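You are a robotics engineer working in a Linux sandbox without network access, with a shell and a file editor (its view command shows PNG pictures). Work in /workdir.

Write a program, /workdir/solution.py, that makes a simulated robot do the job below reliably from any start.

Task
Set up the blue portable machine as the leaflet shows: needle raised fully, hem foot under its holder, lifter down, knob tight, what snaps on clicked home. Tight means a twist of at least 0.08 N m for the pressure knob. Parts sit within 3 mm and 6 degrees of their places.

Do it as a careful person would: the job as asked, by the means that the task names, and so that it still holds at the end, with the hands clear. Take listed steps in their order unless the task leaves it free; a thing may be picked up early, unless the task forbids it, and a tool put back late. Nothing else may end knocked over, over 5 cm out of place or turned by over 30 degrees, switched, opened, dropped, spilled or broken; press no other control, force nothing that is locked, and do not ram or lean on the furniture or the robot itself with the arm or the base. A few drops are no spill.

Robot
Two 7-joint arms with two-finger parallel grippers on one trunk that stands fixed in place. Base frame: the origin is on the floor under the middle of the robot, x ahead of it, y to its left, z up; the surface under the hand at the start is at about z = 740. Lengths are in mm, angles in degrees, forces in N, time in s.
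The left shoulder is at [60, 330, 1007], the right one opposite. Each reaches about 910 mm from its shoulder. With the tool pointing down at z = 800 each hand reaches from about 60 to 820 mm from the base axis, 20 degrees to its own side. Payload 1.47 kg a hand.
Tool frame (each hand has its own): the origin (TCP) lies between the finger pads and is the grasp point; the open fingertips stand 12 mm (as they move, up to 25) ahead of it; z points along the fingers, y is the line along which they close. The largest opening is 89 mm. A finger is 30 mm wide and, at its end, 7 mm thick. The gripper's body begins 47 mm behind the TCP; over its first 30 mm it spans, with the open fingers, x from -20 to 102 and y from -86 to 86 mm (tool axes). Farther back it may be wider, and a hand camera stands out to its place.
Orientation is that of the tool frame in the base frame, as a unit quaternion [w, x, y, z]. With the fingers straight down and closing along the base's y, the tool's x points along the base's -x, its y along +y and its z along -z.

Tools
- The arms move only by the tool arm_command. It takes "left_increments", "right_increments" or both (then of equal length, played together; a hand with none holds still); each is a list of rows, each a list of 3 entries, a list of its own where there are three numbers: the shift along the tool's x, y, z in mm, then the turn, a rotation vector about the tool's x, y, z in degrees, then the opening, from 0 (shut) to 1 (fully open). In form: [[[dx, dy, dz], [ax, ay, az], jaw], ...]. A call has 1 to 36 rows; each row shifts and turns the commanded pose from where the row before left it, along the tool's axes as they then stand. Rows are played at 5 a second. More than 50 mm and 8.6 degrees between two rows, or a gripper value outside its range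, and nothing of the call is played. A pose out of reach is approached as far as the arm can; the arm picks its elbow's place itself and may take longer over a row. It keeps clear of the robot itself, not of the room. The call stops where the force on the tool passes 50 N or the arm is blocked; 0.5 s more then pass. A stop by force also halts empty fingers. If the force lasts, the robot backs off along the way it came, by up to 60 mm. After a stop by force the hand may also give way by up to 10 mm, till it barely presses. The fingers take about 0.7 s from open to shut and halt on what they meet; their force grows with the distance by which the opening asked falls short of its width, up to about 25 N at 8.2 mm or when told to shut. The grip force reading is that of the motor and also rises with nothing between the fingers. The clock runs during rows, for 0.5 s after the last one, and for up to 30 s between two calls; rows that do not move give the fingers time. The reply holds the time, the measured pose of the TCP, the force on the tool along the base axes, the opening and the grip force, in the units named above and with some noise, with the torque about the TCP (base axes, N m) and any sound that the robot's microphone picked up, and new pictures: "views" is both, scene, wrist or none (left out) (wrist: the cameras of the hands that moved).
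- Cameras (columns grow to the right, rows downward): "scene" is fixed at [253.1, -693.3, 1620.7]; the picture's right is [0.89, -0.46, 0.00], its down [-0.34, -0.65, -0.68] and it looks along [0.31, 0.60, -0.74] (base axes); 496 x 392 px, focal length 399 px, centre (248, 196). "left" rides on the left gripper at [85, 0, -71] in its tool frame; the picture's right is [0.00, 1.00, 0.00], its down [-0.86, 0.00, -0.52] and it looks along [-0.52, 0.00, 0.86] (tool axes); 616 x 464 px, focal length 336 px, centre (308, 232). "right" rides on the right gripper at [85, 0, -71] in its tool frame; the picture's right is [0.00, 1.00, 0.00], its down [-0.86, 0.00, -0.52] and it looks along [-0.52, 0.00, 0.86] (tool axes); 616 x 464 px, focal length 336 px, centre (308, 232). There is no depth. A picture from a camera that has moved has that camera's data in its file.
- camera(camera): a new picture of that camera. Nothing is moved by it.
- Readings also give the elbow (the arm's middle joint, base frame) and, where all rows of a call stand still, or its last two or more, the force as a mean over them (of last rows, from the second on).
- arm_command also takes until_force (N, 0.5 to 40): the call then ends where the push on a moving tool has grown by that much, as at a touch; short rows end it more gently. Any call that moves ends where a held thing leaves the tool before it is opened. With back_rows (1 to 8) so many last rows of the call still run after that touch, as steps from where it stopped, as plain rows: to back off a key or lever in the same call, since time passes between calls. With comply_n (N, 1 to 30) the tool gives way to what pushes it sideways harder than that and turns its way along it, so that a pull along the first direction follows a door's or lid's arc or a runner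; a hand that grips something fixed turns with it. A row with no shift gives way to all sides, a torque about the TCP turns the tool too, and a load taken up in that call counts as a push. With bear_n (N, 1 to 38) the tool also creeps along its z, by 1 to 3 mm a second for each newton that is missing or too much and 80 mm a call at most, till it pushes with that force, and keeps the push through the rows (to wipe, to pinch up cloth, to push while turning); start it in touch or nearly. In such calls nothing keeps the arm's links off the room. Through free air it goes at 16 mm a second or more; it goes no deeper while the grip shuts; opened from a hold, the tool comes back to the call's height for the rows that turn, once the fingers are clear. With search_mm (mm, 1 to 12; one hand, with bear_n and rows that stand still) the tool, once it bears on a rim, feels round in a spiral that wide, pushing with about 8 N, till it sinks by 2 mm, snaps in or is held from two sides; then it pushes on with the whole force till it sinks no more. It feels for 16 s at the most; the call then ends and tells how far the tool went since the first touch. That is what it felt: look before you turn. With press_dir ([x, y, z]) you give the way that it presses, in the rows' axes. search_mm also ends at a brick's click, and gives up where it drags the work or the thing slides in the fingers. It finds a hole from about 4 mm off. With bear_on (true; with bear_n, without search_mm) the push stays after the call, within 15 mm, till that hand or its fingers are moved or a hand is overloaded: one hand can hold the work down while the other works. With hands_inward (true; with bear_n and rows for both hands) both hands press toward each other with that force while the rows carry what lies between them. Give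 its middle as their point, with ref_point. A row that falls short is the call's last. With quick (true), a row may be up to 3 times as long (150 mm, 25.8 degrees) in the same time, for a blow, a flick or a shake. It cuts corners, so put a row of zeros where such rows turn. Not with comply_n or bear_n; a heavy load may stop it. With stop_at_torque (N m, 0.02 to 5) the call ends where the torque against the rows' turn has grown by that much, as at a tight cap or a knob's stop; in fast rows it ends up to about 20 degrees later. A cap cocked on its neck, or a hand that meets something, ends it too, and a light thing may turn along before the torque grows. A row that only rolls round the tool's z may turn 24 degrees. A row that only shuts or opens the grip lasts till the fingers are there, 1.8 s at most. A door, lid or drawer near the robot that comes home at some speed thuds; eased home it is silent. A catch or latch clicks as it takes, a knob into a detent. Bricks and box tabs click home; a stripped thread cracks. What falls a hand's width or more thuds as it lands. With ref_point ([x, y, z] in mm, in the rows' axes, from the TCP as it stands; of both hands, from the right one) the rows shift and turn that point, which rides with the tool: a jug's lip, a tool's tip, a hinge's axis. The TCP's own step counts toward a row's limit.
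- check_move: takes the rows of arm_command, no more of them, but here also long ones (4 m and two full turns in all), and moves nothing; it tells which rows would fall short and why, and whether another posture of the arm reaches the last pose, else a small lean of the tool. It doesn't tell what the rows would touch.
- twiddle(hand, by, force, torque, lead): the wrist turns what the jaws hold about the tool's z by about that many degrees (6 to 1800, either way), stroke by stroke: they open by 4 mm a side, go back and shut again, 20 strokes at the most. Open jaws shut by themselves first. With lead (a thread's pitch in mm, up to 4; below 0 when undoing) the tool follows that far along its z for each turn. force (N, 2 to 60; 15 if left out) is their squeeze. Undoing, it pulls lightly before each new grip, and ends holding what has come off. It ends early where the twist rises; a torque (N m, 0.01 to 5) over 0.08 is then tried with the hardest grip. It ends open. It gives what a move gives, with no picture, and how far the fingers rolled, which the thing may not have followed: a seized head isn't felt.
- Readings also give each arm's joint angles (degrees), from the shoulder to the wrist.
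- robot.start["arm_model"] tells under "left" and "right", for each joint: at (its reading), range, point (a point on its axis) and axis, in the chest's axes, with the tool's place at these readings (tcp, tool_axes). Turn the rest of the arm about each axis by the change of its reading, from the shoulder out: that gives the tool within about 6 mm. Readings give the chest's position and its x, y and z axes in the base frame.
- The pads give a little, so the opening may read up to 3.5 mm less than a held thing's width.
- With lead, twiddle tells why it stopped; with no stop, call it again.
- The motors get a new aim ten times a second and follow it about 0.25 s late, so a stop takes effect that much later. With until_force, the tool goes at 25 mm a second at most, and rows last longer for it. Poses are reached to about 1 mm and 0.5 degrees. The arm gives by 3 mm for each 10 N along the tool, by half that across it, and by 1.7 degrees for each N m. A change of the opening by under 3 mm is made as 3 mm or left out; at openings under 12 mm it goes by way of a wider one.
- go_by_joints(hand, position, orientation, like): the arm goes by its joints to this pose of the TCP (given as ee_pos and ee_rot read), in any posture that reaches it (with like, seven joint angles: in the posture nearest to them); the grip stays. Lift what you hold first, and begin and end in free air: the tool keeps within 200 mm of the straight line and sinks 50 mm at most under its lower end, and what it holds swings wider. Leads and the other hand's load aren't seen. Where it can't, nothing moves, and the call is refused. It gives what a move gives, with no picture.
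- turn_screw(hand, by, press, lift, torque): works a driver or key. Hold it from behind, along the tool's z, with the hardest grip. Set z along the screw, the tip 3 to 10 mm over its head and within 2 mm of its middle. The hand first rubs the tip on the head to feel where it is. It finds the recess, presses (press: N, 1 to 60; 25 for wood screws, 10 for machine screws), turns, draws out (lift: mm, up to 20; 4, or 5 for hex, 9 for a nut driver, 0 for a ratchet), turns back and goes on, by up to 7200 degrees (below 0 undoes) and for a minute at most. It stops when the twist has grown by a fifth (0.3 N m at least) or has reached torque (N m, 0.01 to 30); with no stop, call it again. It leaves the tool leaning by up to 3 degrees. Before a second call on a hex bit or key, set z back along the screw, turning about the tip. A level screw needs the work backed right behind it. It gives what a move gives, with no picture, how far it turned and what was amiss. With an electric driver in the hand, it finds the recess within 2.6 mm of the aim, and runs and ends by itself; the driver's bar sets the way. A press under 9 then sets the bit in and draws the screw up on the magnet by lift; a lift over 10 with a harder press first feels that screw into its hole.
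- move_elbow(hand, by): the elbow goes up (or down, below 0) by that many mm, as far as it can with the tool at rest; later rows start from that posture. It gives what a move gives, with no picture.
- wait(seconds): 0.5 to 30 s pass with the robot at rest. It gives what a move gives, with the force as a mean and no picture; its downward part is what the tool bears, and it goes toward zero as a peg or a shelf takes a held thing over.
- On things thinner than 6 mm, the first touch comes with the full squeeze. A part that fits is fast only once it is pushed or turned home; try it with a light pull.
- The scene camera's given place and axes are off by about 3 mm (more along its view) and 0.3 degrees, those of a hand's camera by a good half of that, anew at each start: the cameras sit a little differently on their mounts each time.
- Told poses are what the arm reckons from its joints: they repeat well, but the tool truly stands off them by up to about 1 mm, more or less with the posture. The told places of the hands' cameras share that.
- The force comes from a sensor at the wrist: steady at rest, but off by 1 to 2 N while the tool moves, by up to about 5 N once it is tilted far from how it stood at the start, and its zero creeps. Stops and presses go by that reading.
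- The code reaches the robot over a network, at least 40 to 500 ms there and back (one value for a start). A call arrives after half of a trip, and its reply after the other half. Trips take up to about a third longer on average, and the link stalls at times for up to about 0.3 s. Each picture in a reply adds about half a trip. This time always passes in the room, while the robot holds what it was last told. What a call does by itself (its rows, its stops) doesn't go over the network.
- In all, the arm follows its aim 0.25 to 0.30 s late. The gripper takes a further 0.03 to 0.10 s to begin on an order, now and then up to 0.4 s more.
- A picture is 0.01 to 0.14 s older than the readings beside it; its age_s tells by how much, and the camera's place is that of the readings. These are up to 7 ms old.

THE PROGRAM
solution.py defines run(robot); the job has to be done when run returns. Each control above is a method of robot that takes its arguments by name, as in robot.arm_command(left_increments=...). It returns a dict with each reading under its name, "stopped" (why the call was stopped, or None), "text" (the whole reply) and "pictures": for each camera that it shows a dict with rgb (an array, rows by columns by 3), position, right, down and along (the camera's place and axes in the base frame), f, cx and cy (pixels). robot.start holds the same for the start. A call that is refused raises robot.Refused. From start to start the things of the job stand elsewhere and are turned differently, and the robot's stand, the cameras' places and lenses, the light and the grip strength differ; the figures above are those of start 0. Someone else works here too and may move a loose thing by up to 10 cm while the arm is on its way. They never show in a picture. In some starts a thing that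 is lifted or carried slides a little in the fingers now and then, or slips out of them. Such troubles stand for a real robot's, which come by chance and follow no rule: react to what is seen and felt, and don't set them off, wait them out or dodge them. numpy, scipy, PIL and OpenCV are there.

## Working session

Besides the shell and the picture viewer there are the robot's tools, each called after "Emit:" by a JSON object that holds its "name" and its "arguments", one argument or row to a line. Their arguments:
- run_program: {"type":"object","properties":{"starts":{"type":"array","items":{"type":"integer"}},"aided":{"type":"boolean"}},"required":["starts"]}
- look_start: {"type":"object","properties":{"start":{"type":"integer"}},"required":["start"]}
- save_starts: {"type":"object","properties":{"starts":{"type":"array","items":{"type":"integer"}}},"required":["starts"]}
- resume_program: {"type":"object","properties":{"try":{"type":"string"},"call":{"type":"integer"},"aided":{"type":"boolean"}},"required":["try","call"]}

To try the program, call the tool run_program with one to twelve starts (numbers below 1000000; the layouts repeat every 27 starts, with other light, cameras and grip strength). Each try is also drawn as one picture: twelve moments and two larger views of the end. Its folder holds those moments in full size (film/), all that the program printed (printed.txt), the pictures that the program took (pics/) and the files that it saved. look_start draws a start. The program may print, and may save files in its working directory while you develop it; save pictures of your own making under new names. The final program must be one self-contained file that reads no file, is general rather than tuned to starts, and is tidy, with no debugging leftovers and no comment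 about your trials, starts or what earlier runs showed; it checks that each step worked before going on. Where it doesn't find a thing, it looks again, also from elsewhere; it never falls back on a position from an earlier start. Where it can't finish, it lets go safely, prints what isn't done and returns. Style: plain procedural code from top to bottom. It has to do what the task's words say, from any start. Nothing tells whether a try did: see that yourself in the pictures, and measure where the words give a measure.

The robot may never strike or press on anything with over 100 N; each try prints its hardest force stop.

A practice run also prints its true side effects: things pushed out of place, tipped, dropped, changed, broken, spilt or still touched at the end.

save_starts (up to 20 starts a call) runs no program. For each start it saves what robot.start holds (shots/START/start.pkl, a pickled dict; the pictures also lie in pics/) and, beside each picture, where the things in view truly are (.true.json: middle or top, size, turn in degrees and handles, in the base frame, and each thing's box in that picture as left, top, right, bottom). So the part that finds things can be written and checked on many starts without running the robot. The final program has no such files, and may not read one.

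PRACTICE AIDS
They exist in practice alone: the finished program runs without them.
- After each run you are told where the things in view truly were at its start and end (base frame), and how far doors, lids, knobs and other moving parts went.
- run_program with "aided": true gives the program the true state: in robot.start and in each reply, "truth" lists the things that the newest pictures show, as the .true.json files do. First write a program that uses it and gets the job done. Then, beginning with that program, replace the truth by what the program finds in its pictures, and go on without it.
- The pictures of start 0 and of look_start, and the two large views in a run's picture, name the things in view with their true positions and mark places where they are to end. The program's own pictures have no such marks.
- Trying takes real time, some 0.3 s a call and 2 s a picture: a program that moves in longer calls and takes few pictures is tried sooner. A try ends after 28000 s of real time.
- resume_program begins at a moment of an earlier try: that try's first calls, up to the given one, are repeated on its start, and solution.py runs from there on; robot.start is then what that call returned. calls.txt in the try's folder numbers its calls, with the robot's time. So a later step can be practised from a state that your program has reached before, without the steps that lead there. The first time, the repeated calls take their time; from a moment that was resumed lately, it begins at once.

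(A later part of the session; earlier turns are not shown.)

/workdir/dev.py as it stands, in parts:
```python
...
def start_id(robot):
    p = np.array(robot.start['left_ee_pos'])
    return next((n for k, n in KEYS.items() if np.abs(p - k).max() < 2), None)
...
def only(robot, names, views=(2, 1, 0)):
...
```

```bash
cd /workdir && cat dev.py x4.py lg.py build.py dv.py tmp/ed.py; ls; ls runs 2>/dev/null | head -50
```

```text
# ---- development only
import time, pickle, traceback, base64
np.set_printoptions(precision=1, suppress=True, linewidth=200)
KEYS = {(359, 157, 1155): 0, (352, 172, 1133): 1, (380, 92, 1154): 2, (392, 246, 1094): 3, (366, 140, 1112): 4, (383, 87, 1076): 5, (373, 118, 1132): 6, (415, 205, 1081): 7, (337, 201, 1166): 8, (340, 195, 1162): 9, (363, 147, 1155): 10, (372, 122, 1126): 11, (361, 152, 1139): 12, (332, 208, 1182): 13, (362, 147, 1136): 14, (444, 336, 1121): 15, (362, 150, 1138): 16, (346, 184, 1172): 17, (370, 128, 1103): 18, (349, 176, 1119): 19}
DEV = dict(n=-1, pic=-1, h='left', log=open('log.txt', 'w'), clock=0, fit=None)
_print = print
def log(*a):
    _print(*a, file=DEV['log'], flush=True)
def print(*a):
    _print(*a); log('!!', *a)
def start_id(robot):
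    p = np.array(robot.start['left_ee_pos'])
    return next((n for k, n in KEYS.items() if np.abs(p - k).max() < 2), None)
_note = note
def note(reply):
    r = _note(reply)
    DEV['n'] += 1; DEV['clock'] = reply['clock']
    extra = [l for l in reply['text'].split('\n') if not l.startswith(('left_', 'right_', 'left joints', 'right joints', 'clock', 'chest', 'It is shown', 'truth', 'stops so far'))]
    h = DEV['h']
    if DEV['n']:
        log('  #%d t%.0f %s' % (DEV['n'], reply['clock'], h[0]), S[h]['T'][:3, 3], 'F', S[h]['force'], 'tz %.2f' % (S[h]['torque'] @ S[h]['T'][:3, 2]), 'w', S[h]['width'], DEV.pop('what', ''), ' | '.join(extra).replace('; the commanded pose is now the measured one', '')[:300])
    return r
_play = play
def play(hand, rows, **o):
    DEV['h'] = hand; DEV['what'] = ' '.join('%s=%s' % (k, v) for k, v in o.items() if k != 'press_dir')
    return _play(hand, rows, **o)
_travel = travel
def travel(hand, goal):
    DEV['h'] = hand; DEV['what'] = 'travel'
    if type(S['robot']).__name__ != 'Spy':
        rb = S['robot']; g = rb.go_by_joints
        class Spy:
            spied = True
            def __getattr__(self, k): return getattr(rb, k)
            def go_by_joints(self, **k):
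                q0 = S[k['hand']]['joints']
                try: r = g(**k)
                except rb.Refused as e:
                    log('   refused', q0.round().tolist(), np.round(k['like']).tolist(), str(e)[:300]); raise
                q = np.array(r[k['hand'] + '_joint angles'])
                if np.abs(q - k['like']).max() > 6: log('   OTHER POSTURE', q0.round().tolist(), np.round(k['like']).tolist(), q.round().tolist())
                return r
        S['robot'] = Spy()
    r = _travel(hand, goal)
    if not r: log('travel refused')
    return r
_look = look
def look(h):
    p = _look(h); DEV['n'] += 1; DEV['pic'] += 1; p['n'] = DEV['pic']
    log('  #%d P%d picture %s w %.1f' % (DEV['n'], p['n'], h, S[h]['width']))
    return p
_fit_edges = fit_edges
def fit_edges(pics, models, *a, **k):
    x, share = _fit_edges(pics, models, *a, **k)
    DEV['fit'] = pics, models(x), share
    return x, share
def overlay(tag):
    pics, models, share = DEV['fit']
    pic = pics[-1]; uv = project(pic, models[-1][:, :3]); ok = shows(pic, models[-1][:, :3])
    if not ok.any(): ok[:] = True
    r = np.clip(np.ptp(uv[ok], axis=0).max() / 2 + 15, 50, 260); s = 200 / r; o = (uv[ok].max(0) + uv[ok].min(0)) / 2 - r
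    im = cv2.warpAffine(pic['rgb'][:, :, ::-1], np.array([[s, 0, -o[0] * s], [0, s, -o[1] * s]]), (400, 400), flags=cv2.INTER_CUBIC)
    im = np.clip(255 * (im / 255 * 1.1) ** 0.8, 0, 255).astype(np.uint8)
    for p, k in zip(np.clip((uv - o) * s, -999, 999), ok):
        cv2.circle(im, (int(p[0] * 8), int(p[1] * 8)), 7, (0, 255, 0) if k else (0, 0, 255), -1, cv2.LINE_AA, 3)
    cv2.putText(im, '%d %s %.2f' % (pic.get('n', -1), tag, share), (3, 14), 0, 0.5, (0, 255, 255), 1)
    cv2.imwrite('dbg_%03d_%s.jpg' % (pic.get('n', -1), tag), im)
    return share
def six(T):
    return np.r_[T[:3, 3], rotvec(T[:3, :3])]
def wrapped(f, after):
    def g(*a, **k):
        t = time.process_time()
        try: r = f(*a, **k)
        except Trouble as e:
            after(e, time.process_time() - t, *a); raise
        after(r, time.process_time() - t, *a)
        return r
    return g
def bad(r): return isinstance(r, Trouble)
calibrate = wrapped(calibrate, lambda r, t, h: (log('mount', h, S[h]['mount'].tolist()), log('cast', h, S[h]['cast'].tolist())))
find_machine = wrapped(find_machine, lambda r, t: bad(r) or log('machine', [*map(float, S['machine'][:3, 3].round(2)), round(float(yaw_of(S['machine'])), 2)]))
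notice = wrapped(notice, lambda r, t, *a: log('notice %.1fs' % t, ' '.join('%s(%d,%d,%d|%d %.2f%s)' % (v['kind'], *v['T'][:3, 3], yaw_of(v['T']), v['score'], ' ' + (thread_of(v) or '') if v['kind'] in ('bobbin', 'reel') else '') for v in r)))
locate = wrapped(locate, lambda r, t, pics, kind, T: log('locate', kind, six(r[0]), '%.2f' % r[1], overlay('loc') and ''))
find_marks = wrapped(find_marks, lambda r, t, *a: log('marks', r if bad(r) else r[0], '%.2f' % overlay('marks'), 'M', S['machine'][:3, 3], '%.2f' % yaw_of(S['machine'])))
begin_at = wrapped(begin_at, lambda r, t, o, what, *a: log('begin_at', what, '%.1fs' % t, r if bad(r) else (r['hand'], 'cost %d' % r['cost'], 'head %d lean %d' % (np.degrees(np.arctan2(*ahead(r['way'][-1])[1::-1])), np.degrees(np.arccos(np.clip(-r['way'][-1][2, 2], -1, 1)))), S[r['hand']]['joints'].round().tolist())))
_measure_held = measure_held
def measure_held(hand, pic):
    G = S[hand]['held'] and S[hand]['held']['G']
    try: return _measure_held(hand, pic)
    finally:
        if S[hand]['held']: log('held moved', six(G @ inv(S[hand]['held']['G'])), '%.2f' % overlay('held'))
lower = wrapped(lower, lambda r, t, *a: log('lowered to', r))
press_on = wrapped(press_on, lambda r, t, *a: log('pressed, high', r))
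inspect = wrapped(inspect, lambda r, t, hand, step, P: log('inspect', '%.2f' % overlay('insp')))
note_fitted = wrapped(note_fitted, lambda r, t, step, Q: log('fitted', step['name'], six(inv(S['machine'] @ step['seat']) @ Q), 'clicks', S['clicks'], overlay('fit') and ''))
mark_angle = wrapped(mark_angle, lambda r, t, pic: log('mark', r))
lifter_angle = wrapped(lifter_angle, lambda r, t, pic: log('lifter', r))
_persist = persist
def persist(action, *what):
    log('=====', action.__name__, what[0]['name'] if what else '', 'call', DEV['n'], 't %.0f' % DEV['clock'], 'cpu %.0f' % time.process_time())
    pickle.dump({k: v for k, v in S.items() if k != 'robot'}, open('state_%04d.pkl' % DEV['n'], 'wb'))
    return _persist(action, *what)
def only(robot, names, views=(2, 1, 0)):
    steps = {s['name']: s for s in part_steps()}
    try:
        begin(robot)
        notice(find_machine(), PARTS, S['machine'][:3, 3], 450)
        for k in views: survey(*AROUND[k])
        for name in names:
            try: persist(fit, steps[name]) if name in steps else persist(globals()[name])
            except Trouble as e:
                print('Not done:', name, e)
                if any(S[h]['held'] for h in HANDS): break
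        for hand in HANDS: park(hand)
    except Exception:
        print(traceback.format_exc())
    _print('\n' * 2000)

def resume(robot, state=None, **jaw):
    S.update(robot=robot, clicks=0, machine=None, things=[], trays=[], fitted=[], refused=[])
    for hand in HANDS: S[hand] = dict(jaw=WIDEST, held=None, mount=np.zeros(6), cast=np.zeros(3))
    if state: S.update(pickle.loads(base64.b64decode(state)))
    note(robot.start)
    for hand in HANDS: S[hand]['jaw'] = jaw.get(hand, S[hand]['width'])
TRIES = 2
def run(robot):
    n = start_id(robot)
    A = ['bobbin case', 'wound bobbin', 'hook cover', 'bed extension']
    B = ['raise_needle', 'hem foot', 'lower_lifter']
    C = ['empty bobbin', 'pressure knob']
    D = ['left spool post', 'left felt', 'red reel', 'left spool cap']
    only(robot, *{6: (A, (2, 0)), 12: (A[2:], (2,)), 7: (B, (0,)), 15: (B, (0,)), 2: (C, (0,)), 13: (D, (1,))}[n])
"""python3 lg.py 16.12 [from to]  - short log; with a range of calls, the full lines"""
import sys,re
a,b=sys.argv[1].split('.');L=open('runs/%03d_start%s/log.txt'%(int(a),b)).read().split('\n')
lo,hi=(int(sys.argv[2]),int(sys.argv[3])) if len(sys.argv)>3 else (None,None)
n=0
for l in L:
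    m=re.match(r'  #(\d+)',l)
    if m: n=int(m.group(1))
    l=l.replace('; the commanded pose now lies on the row\'s line, as far along as the tool got','').replace('the force on the tool changed by as much as was asked','touch')
    l=re.sub(r'(\d)\.0\b',r'\1',re.sub(r' +',' ',l)).replace('[ ','[').replace(' ]',']')
    if lo is not None:
        if lo<=n<=hi: print(l[:230])
    elif l.startswith(('mount','cast')) or 'a place to look from' in l: pass
    elif not m or re.search('heard|blocked|leant|passed|left the|short|slid',l): print(l[:170] if m else '%d %s'%(n,l[:150]))
import glob,sys
src=''.join(open(f).read() for f in sorted(glob.glob('/workdir/src/[a-y]_*.py')))
for f in sys.argv[1:]: src+=open(f).read()
open('/workdir/solution.py','w').write(src)
compile(src,'s','exec')
"""offline helpers"""
import json,glob,pickle,os,sys
import numpy as np,cv2
from geo import tile
def source(names=None):
    fs=sorted(glob.glob('/workdir/src/[a-y]_*.py'))
    return ''.join(open(f).read() for f in fs)
exec(compile(source(),'src','exec'))
def raw(f):
    f=f.replace('.png','').replace('.json','')
    d=json.load(open(f+'.json'));d['rgb']=cv2.imread(f+'.png')[:,:,::-1].copy();return d
def rawn(run,n,h='*'):
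    return raw(glob.glob(f'/workdir/runs/{run:03d}_*/pics/{n:03d}_{h}.png')[0])
def simple(d,x=np.zeros(6)):
    u,s,vt=np.linalg.svd(np.array([d['right'],d['down'],d['along']]).T)
    return dict(rgb=d['rgb'],T=pose(d['position'],u@vt)@nudge(x),f=d['f'],centre=vec(d['cx']-.5,d['cy']-.5),soft=cv2.GaussianBlur(d['rgb'].astype(np.float32),(0,0),0.7),hidden=np.zeros(d['rgb'].shape[:2],np.uint8))
def show(pic,models=(),ctr=None,r=50,s=6,gain=1.2,text=None):
    if isinstance(models,np.ndarray): models=[models]
    uvs=[project(pic,m[...,:3].reshape(-1,3)) for m in models]
    if r is None:
        o=np.zeros(2);size=(int(616*s),int(464*s))
    else:
        if ctr is None: ctr=(uvs[0].max(0)+uvs[0].min(0))/2
        o=np.round(ctr)-r;size=(int(2*r*s),int(2*r*s))
    im=cv2.warpAffine(pic['rgb'][:,:,::-1],np.array([[s,0,-o[0]*s],[0,s,-o[1]*s]],float),size,flags=cv2.INTER_CUBIC)
    im=np.clip(255*(im/255.*gain)**0.8,0,255).astype(np.uint8)
    for uv,col in zip(uvs,[(0,255,0),(255,0,255),(0,255,255),(255,255,0),(0,0,255)]*9):
        for p in np.clip((uv-o)*s,-9999,9999): cv2.circle(im,(int(round(p[0]*8)),int(round(p[1]*8))),8,col,-1,cv2.LINE_AA,3)
    if text: cv2.putText(im,str(text),(3,14),0,0.5,(0,255,255),1)
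    return im
np.set_printoptions(precision=2,suppress=True,linewidth=160)
def rdir(run):
    if isinstance(run,str) and '.' in run: a,b=run.split('.'); return '/workdir/runs/%03d_start%d'%(int(a),int(b))
    return glob.glob('/workdir/runs/%03d_*'%int(run))[0]
def picfiles(run): return sorted([f for f in glob.glob(rdir(run)+'/pics/*.png') if not os.path.basename(f).startswith('000_')],key=lambda f:int(os.path.basename(f).split('_')[0]))
def printed(run): return open(rdir(run)+("/log.txt" if os.path.exists(rdir(run)+"/log.txt") else "/printed.txt")).read()
def mounts(run):
    import re
    return {h:np.array(eval(v)) for h,v in re.findall(r'mount (\w+) (\[.*\])',printed(run))}
def pic(run,k):
    """k-th picture of a run, developed as the program would"""
    import re
    f=picfiles(run)[k];h='left' if 'left' in os.path.basename(f) else 'right'
    w=[float(v) for v in re.findall(r'picture \w+ w (\S+)',printed(run))]
    p=develop(raw(f),mounts(run).get(h,np.zeros(6)),cast(run,h),w[k] if k<len(w) else 88.7);p['hand']=h;p['width']=w[k] if k<len(w) else 88.7
    return p

def truthof(run,k=None):
    """all things seen (latest) up to picture k"""
    T={}
    for f in sorted(glob.glob(rdir(run)+'/truth_*.json'),key=lambda f:int(f.split('_')[-1][:-5])):
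        for t in json.load(open(f)):
            if not any(np.allclose(t['centre'],u['centre'],atol=2) for u in T.get(t['name'],[])): T.setdefault(t['name'],[]).append(t)
    return T
def machine_truth(run):
    import re
    return flat(*eval(re.search(r'machine (\[.*\])',printed(run)).group(1)))

import functools
@functools.lru_cache(None)
def cast(run,h):
    import re
    m=re.search(r'cast %s (\[.*\])'%h,printed(run))
    if m: return np.array(eval(m.group(1)))
    f=[f for f in picfiles(run) if h in os.path.basename(f)][0]
    return colour_cast(develop(raw(f),np.zeros(6),np.zeros(3),88.7))
NAMES={'bobbin case':'case','wound bobbin':'bobbin','unwound bobbin':'bobbin','pressure knob':'knob','spool post':'post','spool felt':'felt','cotton reel':'reel','spool cap':'cap','rolled hem foot':'foot','hook cover':'cover','bed extension':'extension'}
import re,sys
def sub(f,a,b,n=1):
    p='/workdir/src/'+f if not f.startswith('/') else f; s=open(p).read()
    assert s.count(a)>=1,(f,a)
    assert n!=1 or s.count(a)==1,(f,a,s.count(a))
    open(p,'w').write(s.replace(a,b))
def func(f,name,new):
    """replace a whole top-level function"""
    p='/workdir/src/'+f; s=open(p).read()
    m=re.search(r'^def %s\(.*?(?=^\S|\Z)'%name,s,re.S|re.M)
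    assert m,(f,name)
    tail=re.search(r'\n*\Z',m.group(0)).group(0)
    open(p,'w').write(s[:m.start()]+(new.strip('\n')+tail if new.strip() else '')+s[m.end():])
aik.py
aik_body.py
build.py
calib.py
dev.py
dv.py
e1.py
e2.py
e3.py
fing.py
fitl.py
g4.py
geo.py
kin.py
lay.py
lg.py
lib0.py
mm.py
mont.py
mont2.py
mt.py
pics
pl.py
runs
shots
solution.py
src
start0
t1.py
tmp
x1.py
x2.py
x3.py
x4.py
x5.py
xlib.py
002_start1
003_start0
004_start0
005_start0
006_start0
007_start0
008_start0
009_start0
010_start0
011_start0
012_start0
013_start1
013_start13
013_start14
013_start15
013_start17
013_start2
013_start3
013_start5
013_start8
013_start9
014_start12
014_start13
014_start15
014_start2
014_start6
014_start7
015_start7
016_start12
016_start13
016_start15
016_start2
016_start6
016_start7
017_start2
018_start2
```

```bash
cd /workdir && python3 lg.py 16.6 | head -120
```

```text
11 machine [592.88, 35.97, 740, -0.12]
11 notice 4.9s bobbin(563,254,744|0 1.00 ) reel(559,-350,745|0 0.87 red) case(564,326,741|0 0.86) cap(500,-372,745|0 0.81) extension(426,-124,739|-105 0.
15 notice 3.6s bobbin(562,251,744|0 1.00 red) bobbin(503,244,744|0 0.99 ) extension(425,-125,740|-105 0.96) cover(419,33,741|92 0.88)
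18 notice 3.4s bobbin(563,253,746|0 1.00 red) bobbin(504,245,744|0 0.96 ) case(563,323,748|0 0.89) foot(488,314,757|7 0.67) knob(616,243,744|0 0.61) cove
18 ===== fit bobbin case call 18 t 35 cpu 13
19 begin_at the bobbin case 0.4s ('left', 'cost 61', 'head -30 lean 52', [-33, 27, -2, 149, -68, -51, 5])
22 notice 0.8s bobbin(563,253,744|0 1.00 red) bobbin(504,244,744|0 0.91 ) case(509,279,743|0 0.88) knob(617,243,743|0 0.66)
22 !! Trying again: the bobbin case is not where it was seen
24 begin_at the bobbin case 0.4s ('left', 'cost 85', 'head 83 lean 51', [37, 31, -1, 110, -44, 76, 146])
27 notice 0.8s bobbin(563,253,744|0 1.00 red) bobbin(504,245,743|0 0.97 ) case(509,281,742|0 0.91) knob(617,243,743|0 0.68)
27 locate case [509.3 280.6 744. -0. 0. 0.] 0.87 
30 locate case [509.2 280.8 744. -0. 0. 0.] 0.81 
41 begin_at the place of the bobbin case 0.2s ('left', 'cost 64', 'head 0 lean 51', [36, 15, 1, 128, -106, 30, 134])
43 held moved [1.2 0.4 -1. -0. 0. 0.] 0.89
43 marks [-0.4 -2.3 0. 0.1] 0.82 M [592.5 33.6 740.] -0.05
46 held moved [-0.1 0. -0.2 0. -0. 0.] 0.90
50 lowered to -0.7838501740282027
55 inspect 0.85
55 fitted bobbin case [0.5 -0.6 -0.5 0.2 -0. 0.] clicks 0 
55 ===== fit wound bobbin call 55 t 90 cpu 16
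58 begin_at the wound bobbin 0.4s ('left', 'cost 57', 'head -38 lean 52', [-31, 30, 5, 148, -66, -49, 1])
61 notice 0.7s bobbin(504,244,743|0 1.00 ) bobbin(563,252,744|0 1.00 red) knob(617,242,743|0 0.69)
61 locate bobbin [563.6 252.7 744. -0. -0. 0.] 1.00 
64 locate bobbin [564. 252.6 744. 0. 0. -0.] 0.98 
75 begin_at the place of the wound bobbin 0.2s ('left', 'cost 52', 'head 0 lean 52', [57, 31, -3, 124, 76, -40, -30])
77 held moved [-0.6 -0.1 0.1 0. -0. -0.] 1.00
77 marks [-0.1 -0.2 0.2 0.] 0.85 M [592.4 33.4 740.2] -0.04
80 held moved [-0. -0. 0.4 -0. -0. -0.] 1.00
85 lowered to 3.699035565549366
90 inspect 1.00
90 fitted wound bobbin [-0.7 -0.8 1.1 0. -0.2 -0.] clicks 0 
90 ===== fit hook cover call 90 t 137 cpu 17
93 begin_at the hook cover 0.2s ('left', 'cost 452', 'head 92 lean 25', [48, 29, 2, 97, -16, 75, 150])
96 notice 1.2s cover(420,33,739|92 0.87)
96 locate cover [420.4 33.9 740. 0. -0. 92.1] 0.96 
99 locate cover [420.3 33.9 740. 0. 0. 92.1] 0.87 
110 held moved [-0.4 -0.3 -0.2 0.2 0. 0.8] 0.85
111 begin_at a bare place on the table 0.1s ('left', 'cost 24', 'head 38 lean 25', [50, 22, -6, 118, -35, 42, 110])
113 held moved [0.7 0.1 -0.1 0. 0. -1.] 0.82
118 begin_at the hook cover 0.1s ('left', 'cost 407', 'head 40 lean 24', [54, 14, -3, 122, -33, 49, 114])
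121 notice 1.2s cover(462,32,740|40 0.83)
121 locate cover [462.3 32.9 740. 0. 0. 40.4] 0.98 
124 locate cover [462.4 32.9 740. 0. -0. 40.5] 0.89 
135 held moved [-0. -0. -0.4 0.1 0.1 1.1] 0.80
136 begin_at a bare place on the table 0.1s ('left', 'cost 24', 'head 38 lean 25', [50, 22, -5, 118, -35, 43, 110])
138 held moved [0.6 0.1 -0. -0. 0. -1.1] 0.82
143 begin_at the hook cover 0.1s ('left', 'cost 406', 'head 39 lean 24', [53, 14, -3, 122, -34, 48, 114])
146 notice 1.2s cover(461,33,739|39 0.84)
146 locate cover [461.8 34. 740. 0. 0. 39.9] 1.00 
149 locate cover [461.8 33.9 740. -0. -0. 40.] 0.88 
160 held moved [-0.3 0. -0.3 0. -0. 0.] 0.95
161 begin_at a bare place on the table 0.1s ('left', 'cost 23', 'head 40 lean 24', [41, 22, 4, 117, -39, 45, 113])
163 held moved [0.2 -0. 0. 0. 0.1 0.1] 0.89
168 begin_at the hook cover 0.1s ('left', 'cost 407', 'head 40 lean 24', [53, 14, -2, 122, -33, 49, 114])
171 notice 1.2s cover(461,33,739|40 0.83)
171 locate cover [461.5 33.6 740. 0. 0. 40.2] 0.98 
174 locate cover [461.6 33.5 740. -0. 0. 40.5] 0.88 
185 held moved [0.2 0.1 -0.4 0.1 0.1 1.1] 0.83
186 begin_at a bare place on the table 0.1s ('left', 'cost 24', 'head 38 lean 25', [50, 22, -6, 118, -35, 42, 110])
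188 held moved [0.6 0.1 -0.1 0. 0. -1.] 0.88
192 !! Trying again: the hook cover cannot be gripped as it has to be
193 begin_at the hook cover 0.1s ('left', 'cost 407', 'head 40 lean 25', [54, 14, -4, 122, -33, 49, 114])
196 notice 1.2s cover(462,32,739|40 0.84)
196 locate cover [462.4 32.6 740. 0. 0. 40.1] 0.98 
199 locate cover [462.3 32.7 740. 0. 0. 40.2] 0.90 
210 held moved [0.4 0.3 -0.2 0.1 0. 0.2] 0.86
211 begin_at a bare place on the table 0.1s ('left', 'cost 23', 'head 39 lean 25', [40, 22, 6, 117, -40, 45, 114])
213 held moved [0.2 0.1 -0. 0. 0. -0.3] 0.83
218 begin_at the hook cover 0.1s ('left', 'cost 408', 'head 40 lean 25', [53, 14, -2, 122, -33, 49, 114])
221 notice 1.3s cover(462,32,740|40 0.83)
221 locate cover [462.4 32.3 740. 0. 0. 40.6] 0.98 
224 locate cover [462.4 32.3 740. 0. 0. 40.6] 0.91 
235 held moved [0.4 0.2 0. 0.2 0. 0.3] 0.88
236 begin_at a bare place on the table 0.1s ('left', 'cost 23', 'head 39 lean 24', [40, 22, 4, 118, -39, 45, 114])
238 held moved [0.3 0. 0. 0. 0. -0.2] 0.83
243 begin_at the hook cover 0.1s ('left', 'cost 407', 'head 39 lean 24', [53, 14, -2, 122, -33, 49, 114])
246 notice 1.2s cover(461,33,739|40 0.84)
246 locate cover [461.6 33.2 740. 0. 0. 40.1] 0.99 
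249 locate cover [461.6 33.2 740. 0. 0. 40.1] 0.90 
260 held moved [0.2 0.7 -0.1 0.1 0. 0.2] 0.89
261 begin_at a bare place on the table 0.1s ('left', 'cost 24', 'head 39 lean 24', [40, 22, 5, 117, -39, 45, 114])
263 held moved [0.2 0.1 -0. 0. 0. -0.2] 0.83
268 begin_at the hook cover 0.1s ('left', 'cost 408', 'head 40 lean 24', [52, 14, -2, 122, -33, 49, 114])
271 notice 1.3s cover(461,33,739|40 0.84)
271 locate cover [462. 33.1 740. 0. 0. 40.2] 0.99 
274 locate cover [462. 33.1 740. 0. 0. 40.3] 0.91 
285 held moved [-0.3 0.1 -0.2 0. 0. 0.4] 0.91
286 begin_at a bare place on the table 0.1s ('left', 'cost 40', 'head 39 lean 24', [44, 18, -4, 124, -38, 40, 110])
288 held moved [0.1 0. -0. 0. 0. -0.2] 0.83
292 !! Not done: hook cover the hook cover cannot be gripped as it has to be
292 ===== fit bed extension call 292 t 407 cpu 33
294 begin_at the bed extension 0.1s ('right', 'cost 97', 'head -105 lean 40', [47, 33, -2, 84, -18, 98, 153])
297 notice 0.9s extension(426,-125,740|-105 0.96)
297 locate extension [426.7 -125.3 740. -0. -0. -105.5] 0.91 
300 locate extension [426.6 -125.5 740. -0. -0. -105.5] 0.85 
311 begin_at the place of the bed extension 0.3s ('right', 'cost 78', 'head 0 lean 40', [52, 30, -2, 103, -60, 34, 98])
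313 held moved [0.2 -0.3 -0.6 0. 0.2 -0.4] 0.84
313 marks [1. 1.8 0.1 0.] 0.78 M [593.3 35.2 740.1] -0.04
316 held moved [-0. -0. 0. 0. 0.1 0.1] 0.84
318 lowered to -0.6000318221008456
320 begin_at the side of the extension 0.0s no arm reaches the side of the extension
320 !! Trying again: no arm reaches the side of the extension
325 notice 3.3s bobbin(504,245,744|0 0.90 ) cover(461,73,739|40 0.86) knob(616,244,744|0 0.59)
329 notice 3.3s post(632,-379,747|0 0.97) reel(582,-413,745|0 0.88 yellow) reel(559,-353,745|0 0.85 red) cap(502,-374,750|0 0.84) felt(441,-397,749|0 0.84
333 notice 3.4s bobbin(503,244,744|0 0.99 ) cover(461,73,740|40 0.90)
336 notice 2.0s 
340 notice 2.0s 
345 notice 3.3s bobbin(503,245,744|0 0.99 ) cover(462,71,737|40 0.93) foot(488,314,755|8 0.86) knob(615,243,745|0 0.55)
351 notice 3.0s cap(498,-373,748|0 0.85) felt(442,-397,748|0 0.84) felt(465,-458,748|0 0.80) cap(520,-433,747|0 0.79) reel(557,-352,745|0 0.77 red)
356 notice 3.2s knob(617,244,744|0 0.70)
360 notice 3.4s reel(583,-414,745|0 0.86 yellow) cap(526,-436,747|0 0.77) post(633,-379,747|0 0.60) reel(560,-353,744|0 0.55 red) cap(503,-376,745|0 0.47)
363 notice 3.3s reel(558,-354,745|0 0.88 red) felt(465,-457,750|0 0.86) reel(581,-415,745|0 0.83 yellow) felt(442,-396,750|0 0.78) cap(499,-378,749|0 0.74
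367 notice 4.2s bobbin(504,245,744|0 0.99 ) knob(617,244,746|0 0.69)
372 notice 3.8s post(615,-332,747|0 0.75) cap(502,-374,748|0 0.68) post(633,-378,747|0 0.61)
377 notice 4.1s bobbin(504,244,744|0 1.00 ) cover(461,73,740|40 0.85)
382 notice 2.7s 
386 notice 2.5s 
391 notice 3.9s bobbin(503,245,744|0 1.00 ) foot(487,314,758|9 0.85)
398 notice 4.0s reel(558,-352,744|0 0.92 red) felt(442,-398,748|0 0.85) felt(464,-459,748|0 0.84) cap(498,-371,748|0 0.79) cap(521,-432,746|0 0.77) reel(5
403 notice 4.4s 
```

```bash
cd /workdir && python3 lg.py 16.7 | head -60; echo ------; python3 lg.py 16.15 | head -70
```

```text
12 machine [592.52, 36.84, 740, -0.14]
12 notice 5.3s case(532,313,742|0 0.85) foot(459,338,755|-19 0.79) extension(390,-141,740|-61 0.72) cap(612,-374,745|0 0.69) cover(436,118,740|-9 0.68) k
16 notice 3.3s bobbin(501,247,743|0 0.99 ) bobbin(444,266,743|0 0.98 ) case(534,310,749|0 0.90) foot(462,335,757|-18 0.83) knob(545,214,744|0 0.64)
16 ===== raise_needle call 16 t 25 cpu 9
18 begin_at the wheel 0.1s ('right', 'cost 10', 'head -63 lean 30', [9, 30, -1, 70, 1, 84, 97])
21 marks [0.7 -1.5 0.4 0.1] 0.74 M [592.9 35.2 740.4] -0.06
24 mark 342.43271191634466
30 mark 20.027239960380665
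36 mark 61.33480504690113
42 mark 94.82189161388318
47 mark 89.21600586266791
48 ===== fit hem foot call 48 t 69 cpu 10
50 begin_at the hem foot 0.4s ('left', 'cost 440', 'head 161 lean 44', [30, 54, -36, 73, 12, 104, 154])
53 notice 1.7s bobbin(444,266,743|0 1.00 ) foot(461,335,757|-18 0.86) case(532,310,743|0 0.74)
53 locate foot [461.2 336.1 756. -0. -0. -18.4] 0.84 
56 locate foot [461.3 336.1 756. -0. -0. -18.5] 0.85 
67 held moved [0.1 0.4 -0.1 -0. -0. -0.5] 0.77
69 travel refused
 #72 t104 l [292. 58.3 956.9] F [0.2 -1.1 -0.2] tz -0.00 w 10.8 the left forearm leant on something, up to 17 N | stopped (left hand): the arm was blocked
72 begin_at a bare place on the table 0.4s stopped (left hand): the arm was blocked; the commanded pose is now the measured one
72 !! Trying again: stopped (left hand): the arm was blocked; the commanded pose is now the measured one
72 begin_at the place of the hem foot 0.0s no arm reaches the place of the hem foot
72 !! Not done: hem foot no arm reaches the place of the hem foot
73 
------
12 machine [591.99, 185.96, 740, 0.13]
12 notice 5.1s bobbin(514,387,743|0 1.00 red) bobbin(455,376,744|0 0.99 ) reel(600,-153,746|0 0.92 red) reel(608,-218,745|0 0.91 yellow) cap(538,-162,745
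16 notice 3.3s bobbin(515,389,745|0 0.98 red) bobbin(456,378,744|0 0.89 ) case(513,459,750|0 0.80) foot(437,446,757|11 0.79) cover(638,475,742|-71 0.73) 
16 ===== raise_needle call 16 t 28 cpu 9
18 begin_at the wheel 0.8s ('right', 'cost 81', 'head -60 lean 34', [59, 56, -79, 64, 56, 96, 87])
21 marks [-0.4 -0.4 0.2 0.1] 0.73 M [591.1 185.5 740.2] 0.23
24 mark 340.74648418631415
30 mark 19.024413398097217
36 mark 56.98360273680365
42 mark 95.10871549672862
47 mark 91.05377161063981
48 ===== fit hem foot call 48 t 79 cpu 10
54 begin_at the hem foot 0.6s ('left', 'cost 451', 'head 11 lean 25', [-32, -5, 3, 145, -153, -17, 138])
57 notice 1.9s bobbin(456,378,744|0 0.99 ) bobbin(515,389,744|0 0.97 red) case(513,460,742|0 0.92) foot(437,446,757|10 0.84)
57 locate foot [437.7 447. 756. -0. 0. 10.5] 0.93 
60 locate foot [437.9 447. 756. 0. 0. 10.9] 0.65 
70 travel refused
72 travel refused
72 travel refused
73 travel refused
78 held moved [0.3 0.4 0.5 -0. 0.1 -0.1] 0.83
79 begin_at a bare place on the table 0.1s ('left', 'cost 15', 'head 40 lean 25', [48, 24, -0, 114, -36, 46, 114])
81 held moved [-0.7 0.2 -0.2 -0. -0.1 -0.4] 0.66
87 begin_at the hem foot 0.1s ('left', 'cost 125', 'head 40 lean 68', [74, 48, 0, 94, -58, 86, 146])
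90 notice 1.7s foot(456,-21,752|38 0.54)
90 locate foot [457.7 -19.9 749.9 0. -0. 39.2] 0.65 
93 locate foot [462.2 -16. 740. 0. -0. 40.5] 0.60 
93 !! Trying again: the hem foot does not stay where it was seen
94 begin_at the hem foot 0.1s ('left', 'cost 114', 'head 39 lean 68', [72, 47, 3, 94, -60, 88, 146])
97 notice 1.7s foot(457,-20,749|39 0.52) cap(534,-160,746|0 0.43)
97 locate foot [462.2 -16.3 740. 0. -0. 41.1] 0.68 
100 locate foot [463.1 -15.1 740. -0. 0. 40.3] 0.70 
109 travel refused
109 begin_at the place of the hem foot 0.5s no arm reaches the place of the hem foot
109 !! Not done: hem foot no arm reaches the place of the hem foot
109 
```

```bash
cd /workdir && python3 lg.py 16.13 | head -70; ls runs/016_start13; grep -n -i "refus" runs/016_start13/calls.txt | head -5; head -30 runs/016_start13/calls.txt | cut -c1-300
```

```text
11 machine [643.13, 84.2, 740, -0.09]
11 notice 5.2s bobbin(652,286,744|0 0.99 ) extension(472,1,741|17 0.98) bobbin(593,289,744|0 0.96 ) reel(678,-325,745|0 0.84 yellow) cap(602,-275,745|0 0
14 notice 3.4s post(720,-248,748|0 0.97) post(731,-296,749|0 0.97) reel(663,-261,747|0 0.82 red) reel(677,-324,746|0 0.82 yellow) felt(541,-289,748|0 0.8
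14 ===== fit left spool post call 14 t 28 cpu 9
15 begin_at the left spool post 0.2s ('right', 'cost 46', 'head 17 lean 41', [-7, 28, -7, 106, -106, -24, 85])
18 notice 0.7s post(721,-248,748|0 0.98) post(732,-296,749|0 0.98) cap(618,-338,749|0 0.86) reel(663,-261,745|0 0.84 red) reel(678,-324,745|0 0.82 yellow
18 locate post [733. -296.6 747. -0. 0. 0.] 1.00 
21 locate post [733.1 -296.5 747. -0. -0. -0.] 0.75 
31 travel refused
32 travel refused
34 travel refused
35 travel refused
37 travel refused
39 travel refused
39 begin_at the place of the left spool post 1.4s no arm reaches the place of the left spool post
39 !! Trying again: no arm reaches the place of the left spool post
40 travel refused
43 travel refused
45 travel refused
47 travel refused
48 travel refused
50 travel refused
50 begin_at the place of the left spool post 1.6s no arm reaches the place of the left spool post
50 !! Not done: left spool post no arm reaches the place of the left spool post
51 travel refused
51 !! Traceback (most recent call last):
51  File "solution.py", line 1740, in only
51  for hand in HANDS: park(hand)
51  ~~~~^^^^^^
51  File "solution.py", line 562, in park
51  raise Trouble('the %s arm does not get back to its rest' % hand)
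51 <run_path>.Trouble: the right arm does not get back to its rest
51 
51 
calls.txt
dbg_004_loc.jpg
dbg_005_loc.jpg
film
film.png
log.txt
pics
printed.txt
solution.py
state_0014.pkl
1 3.8 s go_by_joints
2 5.0 s arm_command
3 6.2 s arm_command
4 6.6 s camera
5 10.9 s go_by_joints
6 12.1 s arm_command
7 13.3 s arm_command
8 13.7 s camera
9 17.0 s go_by_joints
10 18.9 s arm_command
11 19.4 s camera
12 26.9 s go_by_joints
13 28.1 s arm_command
14 28.5 s camera
15 36.2 s go_by_joints
16 37.6 s arm_command
17 38.7 s arm_command
18 39.2 s camera
19 42.3 s arm_command
20 43.5 s arm_command
21 43.9 s camera
22 45.3 s arm_command
23 49.3 s arm_command
24 50.7 s arm_command
25 52.0 s arm_command
26 53.4 s arm_command
27 55.0 s arm_command
28 57.0 s arm_command
29 58.7 s arm_command
30 60.5 s go_by_joints
```

```bash
cd /workdir && cat > x6.py <<'EOF'
TRIES = 1
def run(robot):
    n = start_id(robot)
    only(robot, *{12: (['bed extension'], (2,)), 7: (['hem foot'], (0,)), 15: (['hem foot'], (0,)), 13: (['left spool post'], (1,))}[n])
EOF
python3 build.py dev.py x6.py
```

```text
(no output)
```

Emit:
{"name": "run_program", "arguments": {
  "starts": [13,15,12,7]
}}

```text
start 13: the program ran to its end; ended at 98 s after 62 calls; force stops 0; side effects: portable pin1 is still touched; picture: runs/019_start13/film.png
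truly, at the start (base frame, mm): bobbin case middle [666.0, 360.0, 750.0], turned -93.0 degrees; wound bobbin middle [653.0, 290.0, 750.0], turned -93.0 degrees; bed extension middle [472.0, 3.0, 765.0], turned -73.0 degrees; rolled hem foot middle [591.0, 365.0, 758.0], turned -93.0 degrees; spool felt middle [542.0, -288.0, 754.0], turned -77.0 degrees; cotton reel middle [664.0, -260.0, 765.0], turned -77.0 degrees; spool felt middle [557.0, -352.0, 754.0], turned -77.0 degrees; cotton reel middle [678.0, -323.0, 765.0], turned -77.0 degrees; hook cover middle [544.0, 273.0, 756.0], turned 84.0 degrees; unwound bobbin middle [593.0, 294.0, 750.0], turned -93.0 degrees; pressure knob middle [704.0, 271.0, 752.0], turned -93.0 degrees; spool post middle [722.0, -246.0, 784.0], turned -77.0 degrees; spool cap middle [602.0, -274.0, 751.0], turned -77.0 degrees; spool post middle [733.0, -295.0, 784.0], turned -77.0 degrees; spool cap middle [617.0, -338.0, 751.0], turned -77.0 degrees; balance wheel middle [698.0, -190.0, 926.0], turned to -0.0 degrees (shut 0.0, open 200.0)
truly, at the end (base frame, mm): bobbin case middle [666.0, 360.0, 750.0], turned -93.0 degrees; wound bobbin middle [653.0, 290.0, 750.0], turned -93.0 degrees; bed extension middle [472.0, 3.0, 765.0], turned -73.0 degrees; rolled hem foot middle [591.0, 365.0, 758.0], turned -93.0 degrees; spool felt middle [542.0, -288.0, 754.0], turned -77.0 degrees; cotton reel middle [664.0, -260.0, 765.0], turned -77.0 degrees; spool felt middle [557.0, -352.0, 754.0], turned -77.0 degrees; cotton reel middle [679.0, -323.0, 765.0], turned -77.0 degrees; hook cover middle [544.0, 273.0, 756.0], turned 84.0 degrees; unwound bobbin middle [593.0, 294.0, 750.0], turned -93.0 degrees; pressure knob middle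 [704.0, 271.0, 752.0], turned -93.0 degrees; spool post middle [722.0, -246.0, 784.0], turned -77.0 degrees; spool cap middle [603.0, -274.0, 751.0], turned -77.0 degrees; spool post middle [445.0, -313.0, 1125.0], turned -95.0 degrees; spool cap middle [617.0, -338.0, 751.0], turned -77.0 degrees; balance wheel middle [698.0, -190.0, 926.0], turned to -0.0 degrees (shut 0.0, open 200.0)
truly, parts that move: balance wheel turns from 0 (shut) to 200 (open) degrees: -0 at the start, -0 to -0 on the way, -0 at the end; foot lifter turns from 0 (shut) to 50 (open) degrees: 0.1 at the start, 0.1 to 0.1 on the way, 0.1 at the end
Not done: left spool post no arm reaches the place of the left spool post

start 15: the program ran to its end; ended at 74 s after 63 calls; force stops 0; side effects: portable foot is still touched; picture: runs/019_start15/film.png
truly, at the start (base frame, mm): bobbin case middle [512.0, 460.0, 750.0], turned -79.0 degrees; wound bobbin middle [515.0, 389.0, 750.0], turned -79.0 degrees; bed extension middle [443.0, 189.0, 765.0], turned 142.0 degrees; rolled hem foot middle [438.0, 447.0, 758.0], turned -79.0 degrees; spool felt middle [477.0, -171.0, 754.0], turned -82.0 degrees; cotton reel middle [601.0, -155.0, 765.0], turned -82.0 degrees; spool felt middle [485.0, -236.0, 754.0], turned -82.0 degrees; cotton reel middle [609.0, -219.0, 765.0], turned -82.0 degrees; hook cover middle [637.0, 476.0, 757.0], turned -161.0 degrees; unwound bobbin middle [456.0, 378.0, 750.0], turned -79.0 degrees; pressure knob middle [570.0, 382.0, 752.0], turned -79.0 degrees; spool post middle [660.0, -147.0, 784.0], turned -82.0 degrees; spool cap middle [538.0, -163.0, 751.0], turned -82.0 degrees; spool post middle [667.0, -196.0, 784.0], turned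 -82.0 degrees; spool cap middle [547.0, -228.0, 751.0], turned -82.0 degrees; balance wheel middle [648.0, -89.0, 926.0], turned to -0.0 degrees (shut 0.0, open 200.0)
truly, at the end (base frame, mm): bobbin case middle [512.0, 460.0, 750.0], turned -79.0 degrees; wound bobbin middle [515.0, 389.0, 750.0], turned -79.0 degrees; bed extension middle [443.0, 189.0, 765.0], turned 142.0 degrees; rolled hem foot middle [468.0, 160.0, 1135.0], turned -108.0 degrees; spool felt middle [477.0, -171.0, 754.0], turned -82.0 degrees; cotton reel middle [601.0, -155.0, 765.0], turned -82.0 degrees; spool felt middle [485.0, -236.0, 754.0], turned -82.0 degrees; cotton reel middle [609.0, -219.0, 765.0], turned -82.0 degrees; hook cover middle [637.0, 476.0, 757.0], turned -161.0 degrees; unwound bobbin middle [456.0, 378.0, 750.0], turned -79.0 degrees; pressure knob middle [570.0, 382.0, 752.0], turned -79.0 degrees; spool post middle [660.0, -147.0, 784.0], turned -82.0 degrees; spool cap middle [538.0, -163.0, 751.0], turned -82.0 degrees; spool post middle [667.0, -196.0, 784.0], turned -82.0 degrees; spool cap middle [547.0, -228.0, 751.0], turned -82.0 degrees; foot lifter middle [611.0, 123.0, 890.0], turned to 0.1 degrees (shut 0.0, open 50.0)
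truly, parts that move: balance wheel turns from 0 (shut) to 200 (open) degrees: -0 at the start, -0 to -0 on the way, -0 at the end; foot lifter turns from 0 (shut) to 50 (open) degrees: 0.1 at the start, 0.1 to 0.1 on the way, 0.1 at the end
Not done: hem foot no arm reaches a place to look from
Traceback (most recent call last):
  File "solution.py", line 1740, in only
    for hand in HANDS: park(hand)
                       ~~~~^^^^^^
  File "solution.py", line 562, in park
    raise Trouble('the %s arm does not get back to its rest' % hand)
<run_path>.Trouble: the left arm does not get back to its rest

start 12: the program ran to its end; ended at 39 s after 23 calls; force stops 0; side effects: none; picture: runs/019_start12/film.png
truly, at the start (base frame, mm): bobbin case middle [600.0, 289.0, 750.0], turned -88.0 degrees; wound bobbin middle [592.0, 218.0, 750.0], turned -88.0 degrees; bed extension middle [445.0, -29.0, 765.0], turned 114.0 degrees; rolled hem foot middle [524.0, 287.0, 758.0], turned -88.0 degrees; spool felt middle [600.0, -366.0, 754.0], turned -92.0 degrees; cotton reel middle [725.0, -371.0, 765.0], turned -92.0 degrees; spool felt middle [597.0, -431.0, 754.0], turned -92.0 degrees; cotton reel middle [722.0, -436.0, 765.0], turned -92.0 degrees; hook cover middle [423.0, 200.0, 746.0], turned -123.0 degrees; unwound bobbin middle [532.0, 216.0, 750.0], turned -88.0 degrees; pressure knob middle [645.0, 203.0, 752.0], turned -88.0 degrees; spool post middle [785.0, -373.0, 784.0], turned -92.0 degrees; spool cap middle [662.0, -368.0, 751.0], turned -92.0 degrees; spool post middle [783.0, -423.0, 784.0], turned -92.0 degrees; spool cap middle [659.0, -433.0, 751.0], turned -92.0 degrees; foot lifter middle [611.0, -27.0, 890.0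], turned to 0.1 degrees (shut 0.0, open 50.0)
truly, at the end (base frame, mm): bobbin case middle [600.0, 289.0, 750.0], turned -88.0 degrees; wound bobbin middle [592.0, 218.0, 750.0], turned -88.0 degrees; bed extension middle [475.0, -70.0, 765.0], turned 106.0 degrees; rolled hem foot middle [524.0, 287.0, 758.0], turned -88.0 degrees; spool felt middle [600.0, -366.0, 754.0], turned -92.0 degrees; cotton reel middle [725.0, -371.0, 765.0], turned -92.0 degrees; spool felt middle [597.0, -431.0, 754.0], turned -92.0 degrees; cotton reel middle [722.0, -436.0, 765.0], turned -92.0 degrees; hook cover middle [423.0, 200.0, 746.0], turned -123.0 degrees; unwound bobbin middle [532.0, 216.0, 750.0], turned -88.0 degrees; pressure knob middle [645.0, 203.0, 752.0], turned -88.0 degrees; spool post middle [785.0, -373.0, 784.0], turned -92.0 degrees; spool cap middle [662.0, -368.0, 751.0], turned -92.0 degrees; spool post middle [783.0, -423.0, 784.0], turned -92.0 degrees; spool cap middle [659.0, -433.0, 751.0], turned -92.0 degrees; balance wheel middle [648.0, -239.0, 926.0], turned to -0.0 degrees (shut 0.0, open 200.0)
truly, parts that move: foot lifter turns from 0 (shut) to 50 (open) degrees: 0.1 at the start, 0.1 to 0.1 on the way, 0.1 at the end; balance wheel turns from 0 (shut) to 200 (open) degrees: -0 at the start, -0 to -0 on the way, -0 at the end
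Not done: bed extension the bed extension does not stay where it was seen

start 7: the program ran to its end; ended at 99 s after 72 calls; force stops 0; side effects: portable foot is still touched; picture: runs/019_start7/film.png
truly, at the start (base frame, mm): bobbin case middle [533.0, 311.0, 750.0], turned -109.0 degrees; wound bobbin middle [501.0, 248.0, 750.0], turned -109.0 degrees; bed extension middle [390.0, -143.0, 765.0], turned -151.0 degrees; rolled hem foot middle [462.0, 336.0, 758.0], turned -109.0 degrees; spool felt middle [555.0, -400.0, 754.0], turned -70.0 degrees; cotton reel middle [673.0, -358.0, 765.0], turned -70.0 degrees; spool felt middle [577.0, -462.0, 754.0], turned -70.0 degrees; cotton reel middle [694.0, -419.0, 765.0], turned -70.0 degrees; hook cover middle [437.0, 117.0, 746.0], turned -99.0 degrees; unwound bobbin middle [444.0, 267.0, 750.0], turned -109.0 degrees; pressure knob middle [545.0, 215.0, 752.0], turned -109.0 degrees; spool post middle [729.0, -338.0, 784.0], turned -70.0 degrees; spool cap middle [613.0, -379.0, 751.0], turned -70.0 degrees; spool post middle [746.0, -385.0, 784.0], turned -70.0 degrees; spool cap middle [635.0, -441.0, 751.0], turned -70.0 degrees; foot lifter middle [611.0, -27.0, 890.0], turned to 0.1 degrees (shut 0.0, open 50.0)
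truly, at the end (base frame, mm): bobbin case middle [533.0, 311.0, 750.0], turned -109.0 degrees; wound bobbin middle [501.0, 248.0, 750.0], turned -109.0 degrees; bed extension middle [390.0, -143.0, 765.0], turned -151.0 degrees; rolled hem foot middle [437.0, 314.0, 1144.0], turned -90.0 degrees; spool felt middle [555.0, -400.0, 754.0], turned -70.0 degrees; cotton reel middle [673.0, -358.0, 765.0], turned -70.0 degrees; spool felt middle [577.0, -462.0, 754.0], turned -70.0 degrees; cotton reel middle [694.0, -419.0, 765.0], turned -70.0 degrees; hook cover middle [437.0, 117.0, 746.0], turned -99.0 degrees; unwound bobbin middle [444.0, 267.0, 750.0], turned -109.0 degrees; pressure knob middle [545.0, 215.0, 752.0], turned -109.0 degrees; spool post middle [729.0, -338.0, 784.0], turned -70.0 degrees; spool cap middle [613.0, -379.0, 751.0], turned -70.0 degrees; spool post middle [746.0, -385.0, 784.0], turned -70.0 degrees; spool cap middle [635.0, -441.0, 751.0], turned -70.0 degrees; balance wheel middle [648.0, -239.0, 926.0], turned to -0.0 degrees (shut 0.0, open 200.0)
truly, parts that move: foot lifter turns from 0 (shut) to 50 (open) degrees: 0.1 at the start, 0.1 to 0.1 on the way, 0.1 at the end; balance wheel turns from 0 (shut) to 200 (open) degrees: -0 at the start, -0 to -0 on the way, -0 at the end
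Not done: hem foot no arm reaches the place of the hem foot
```

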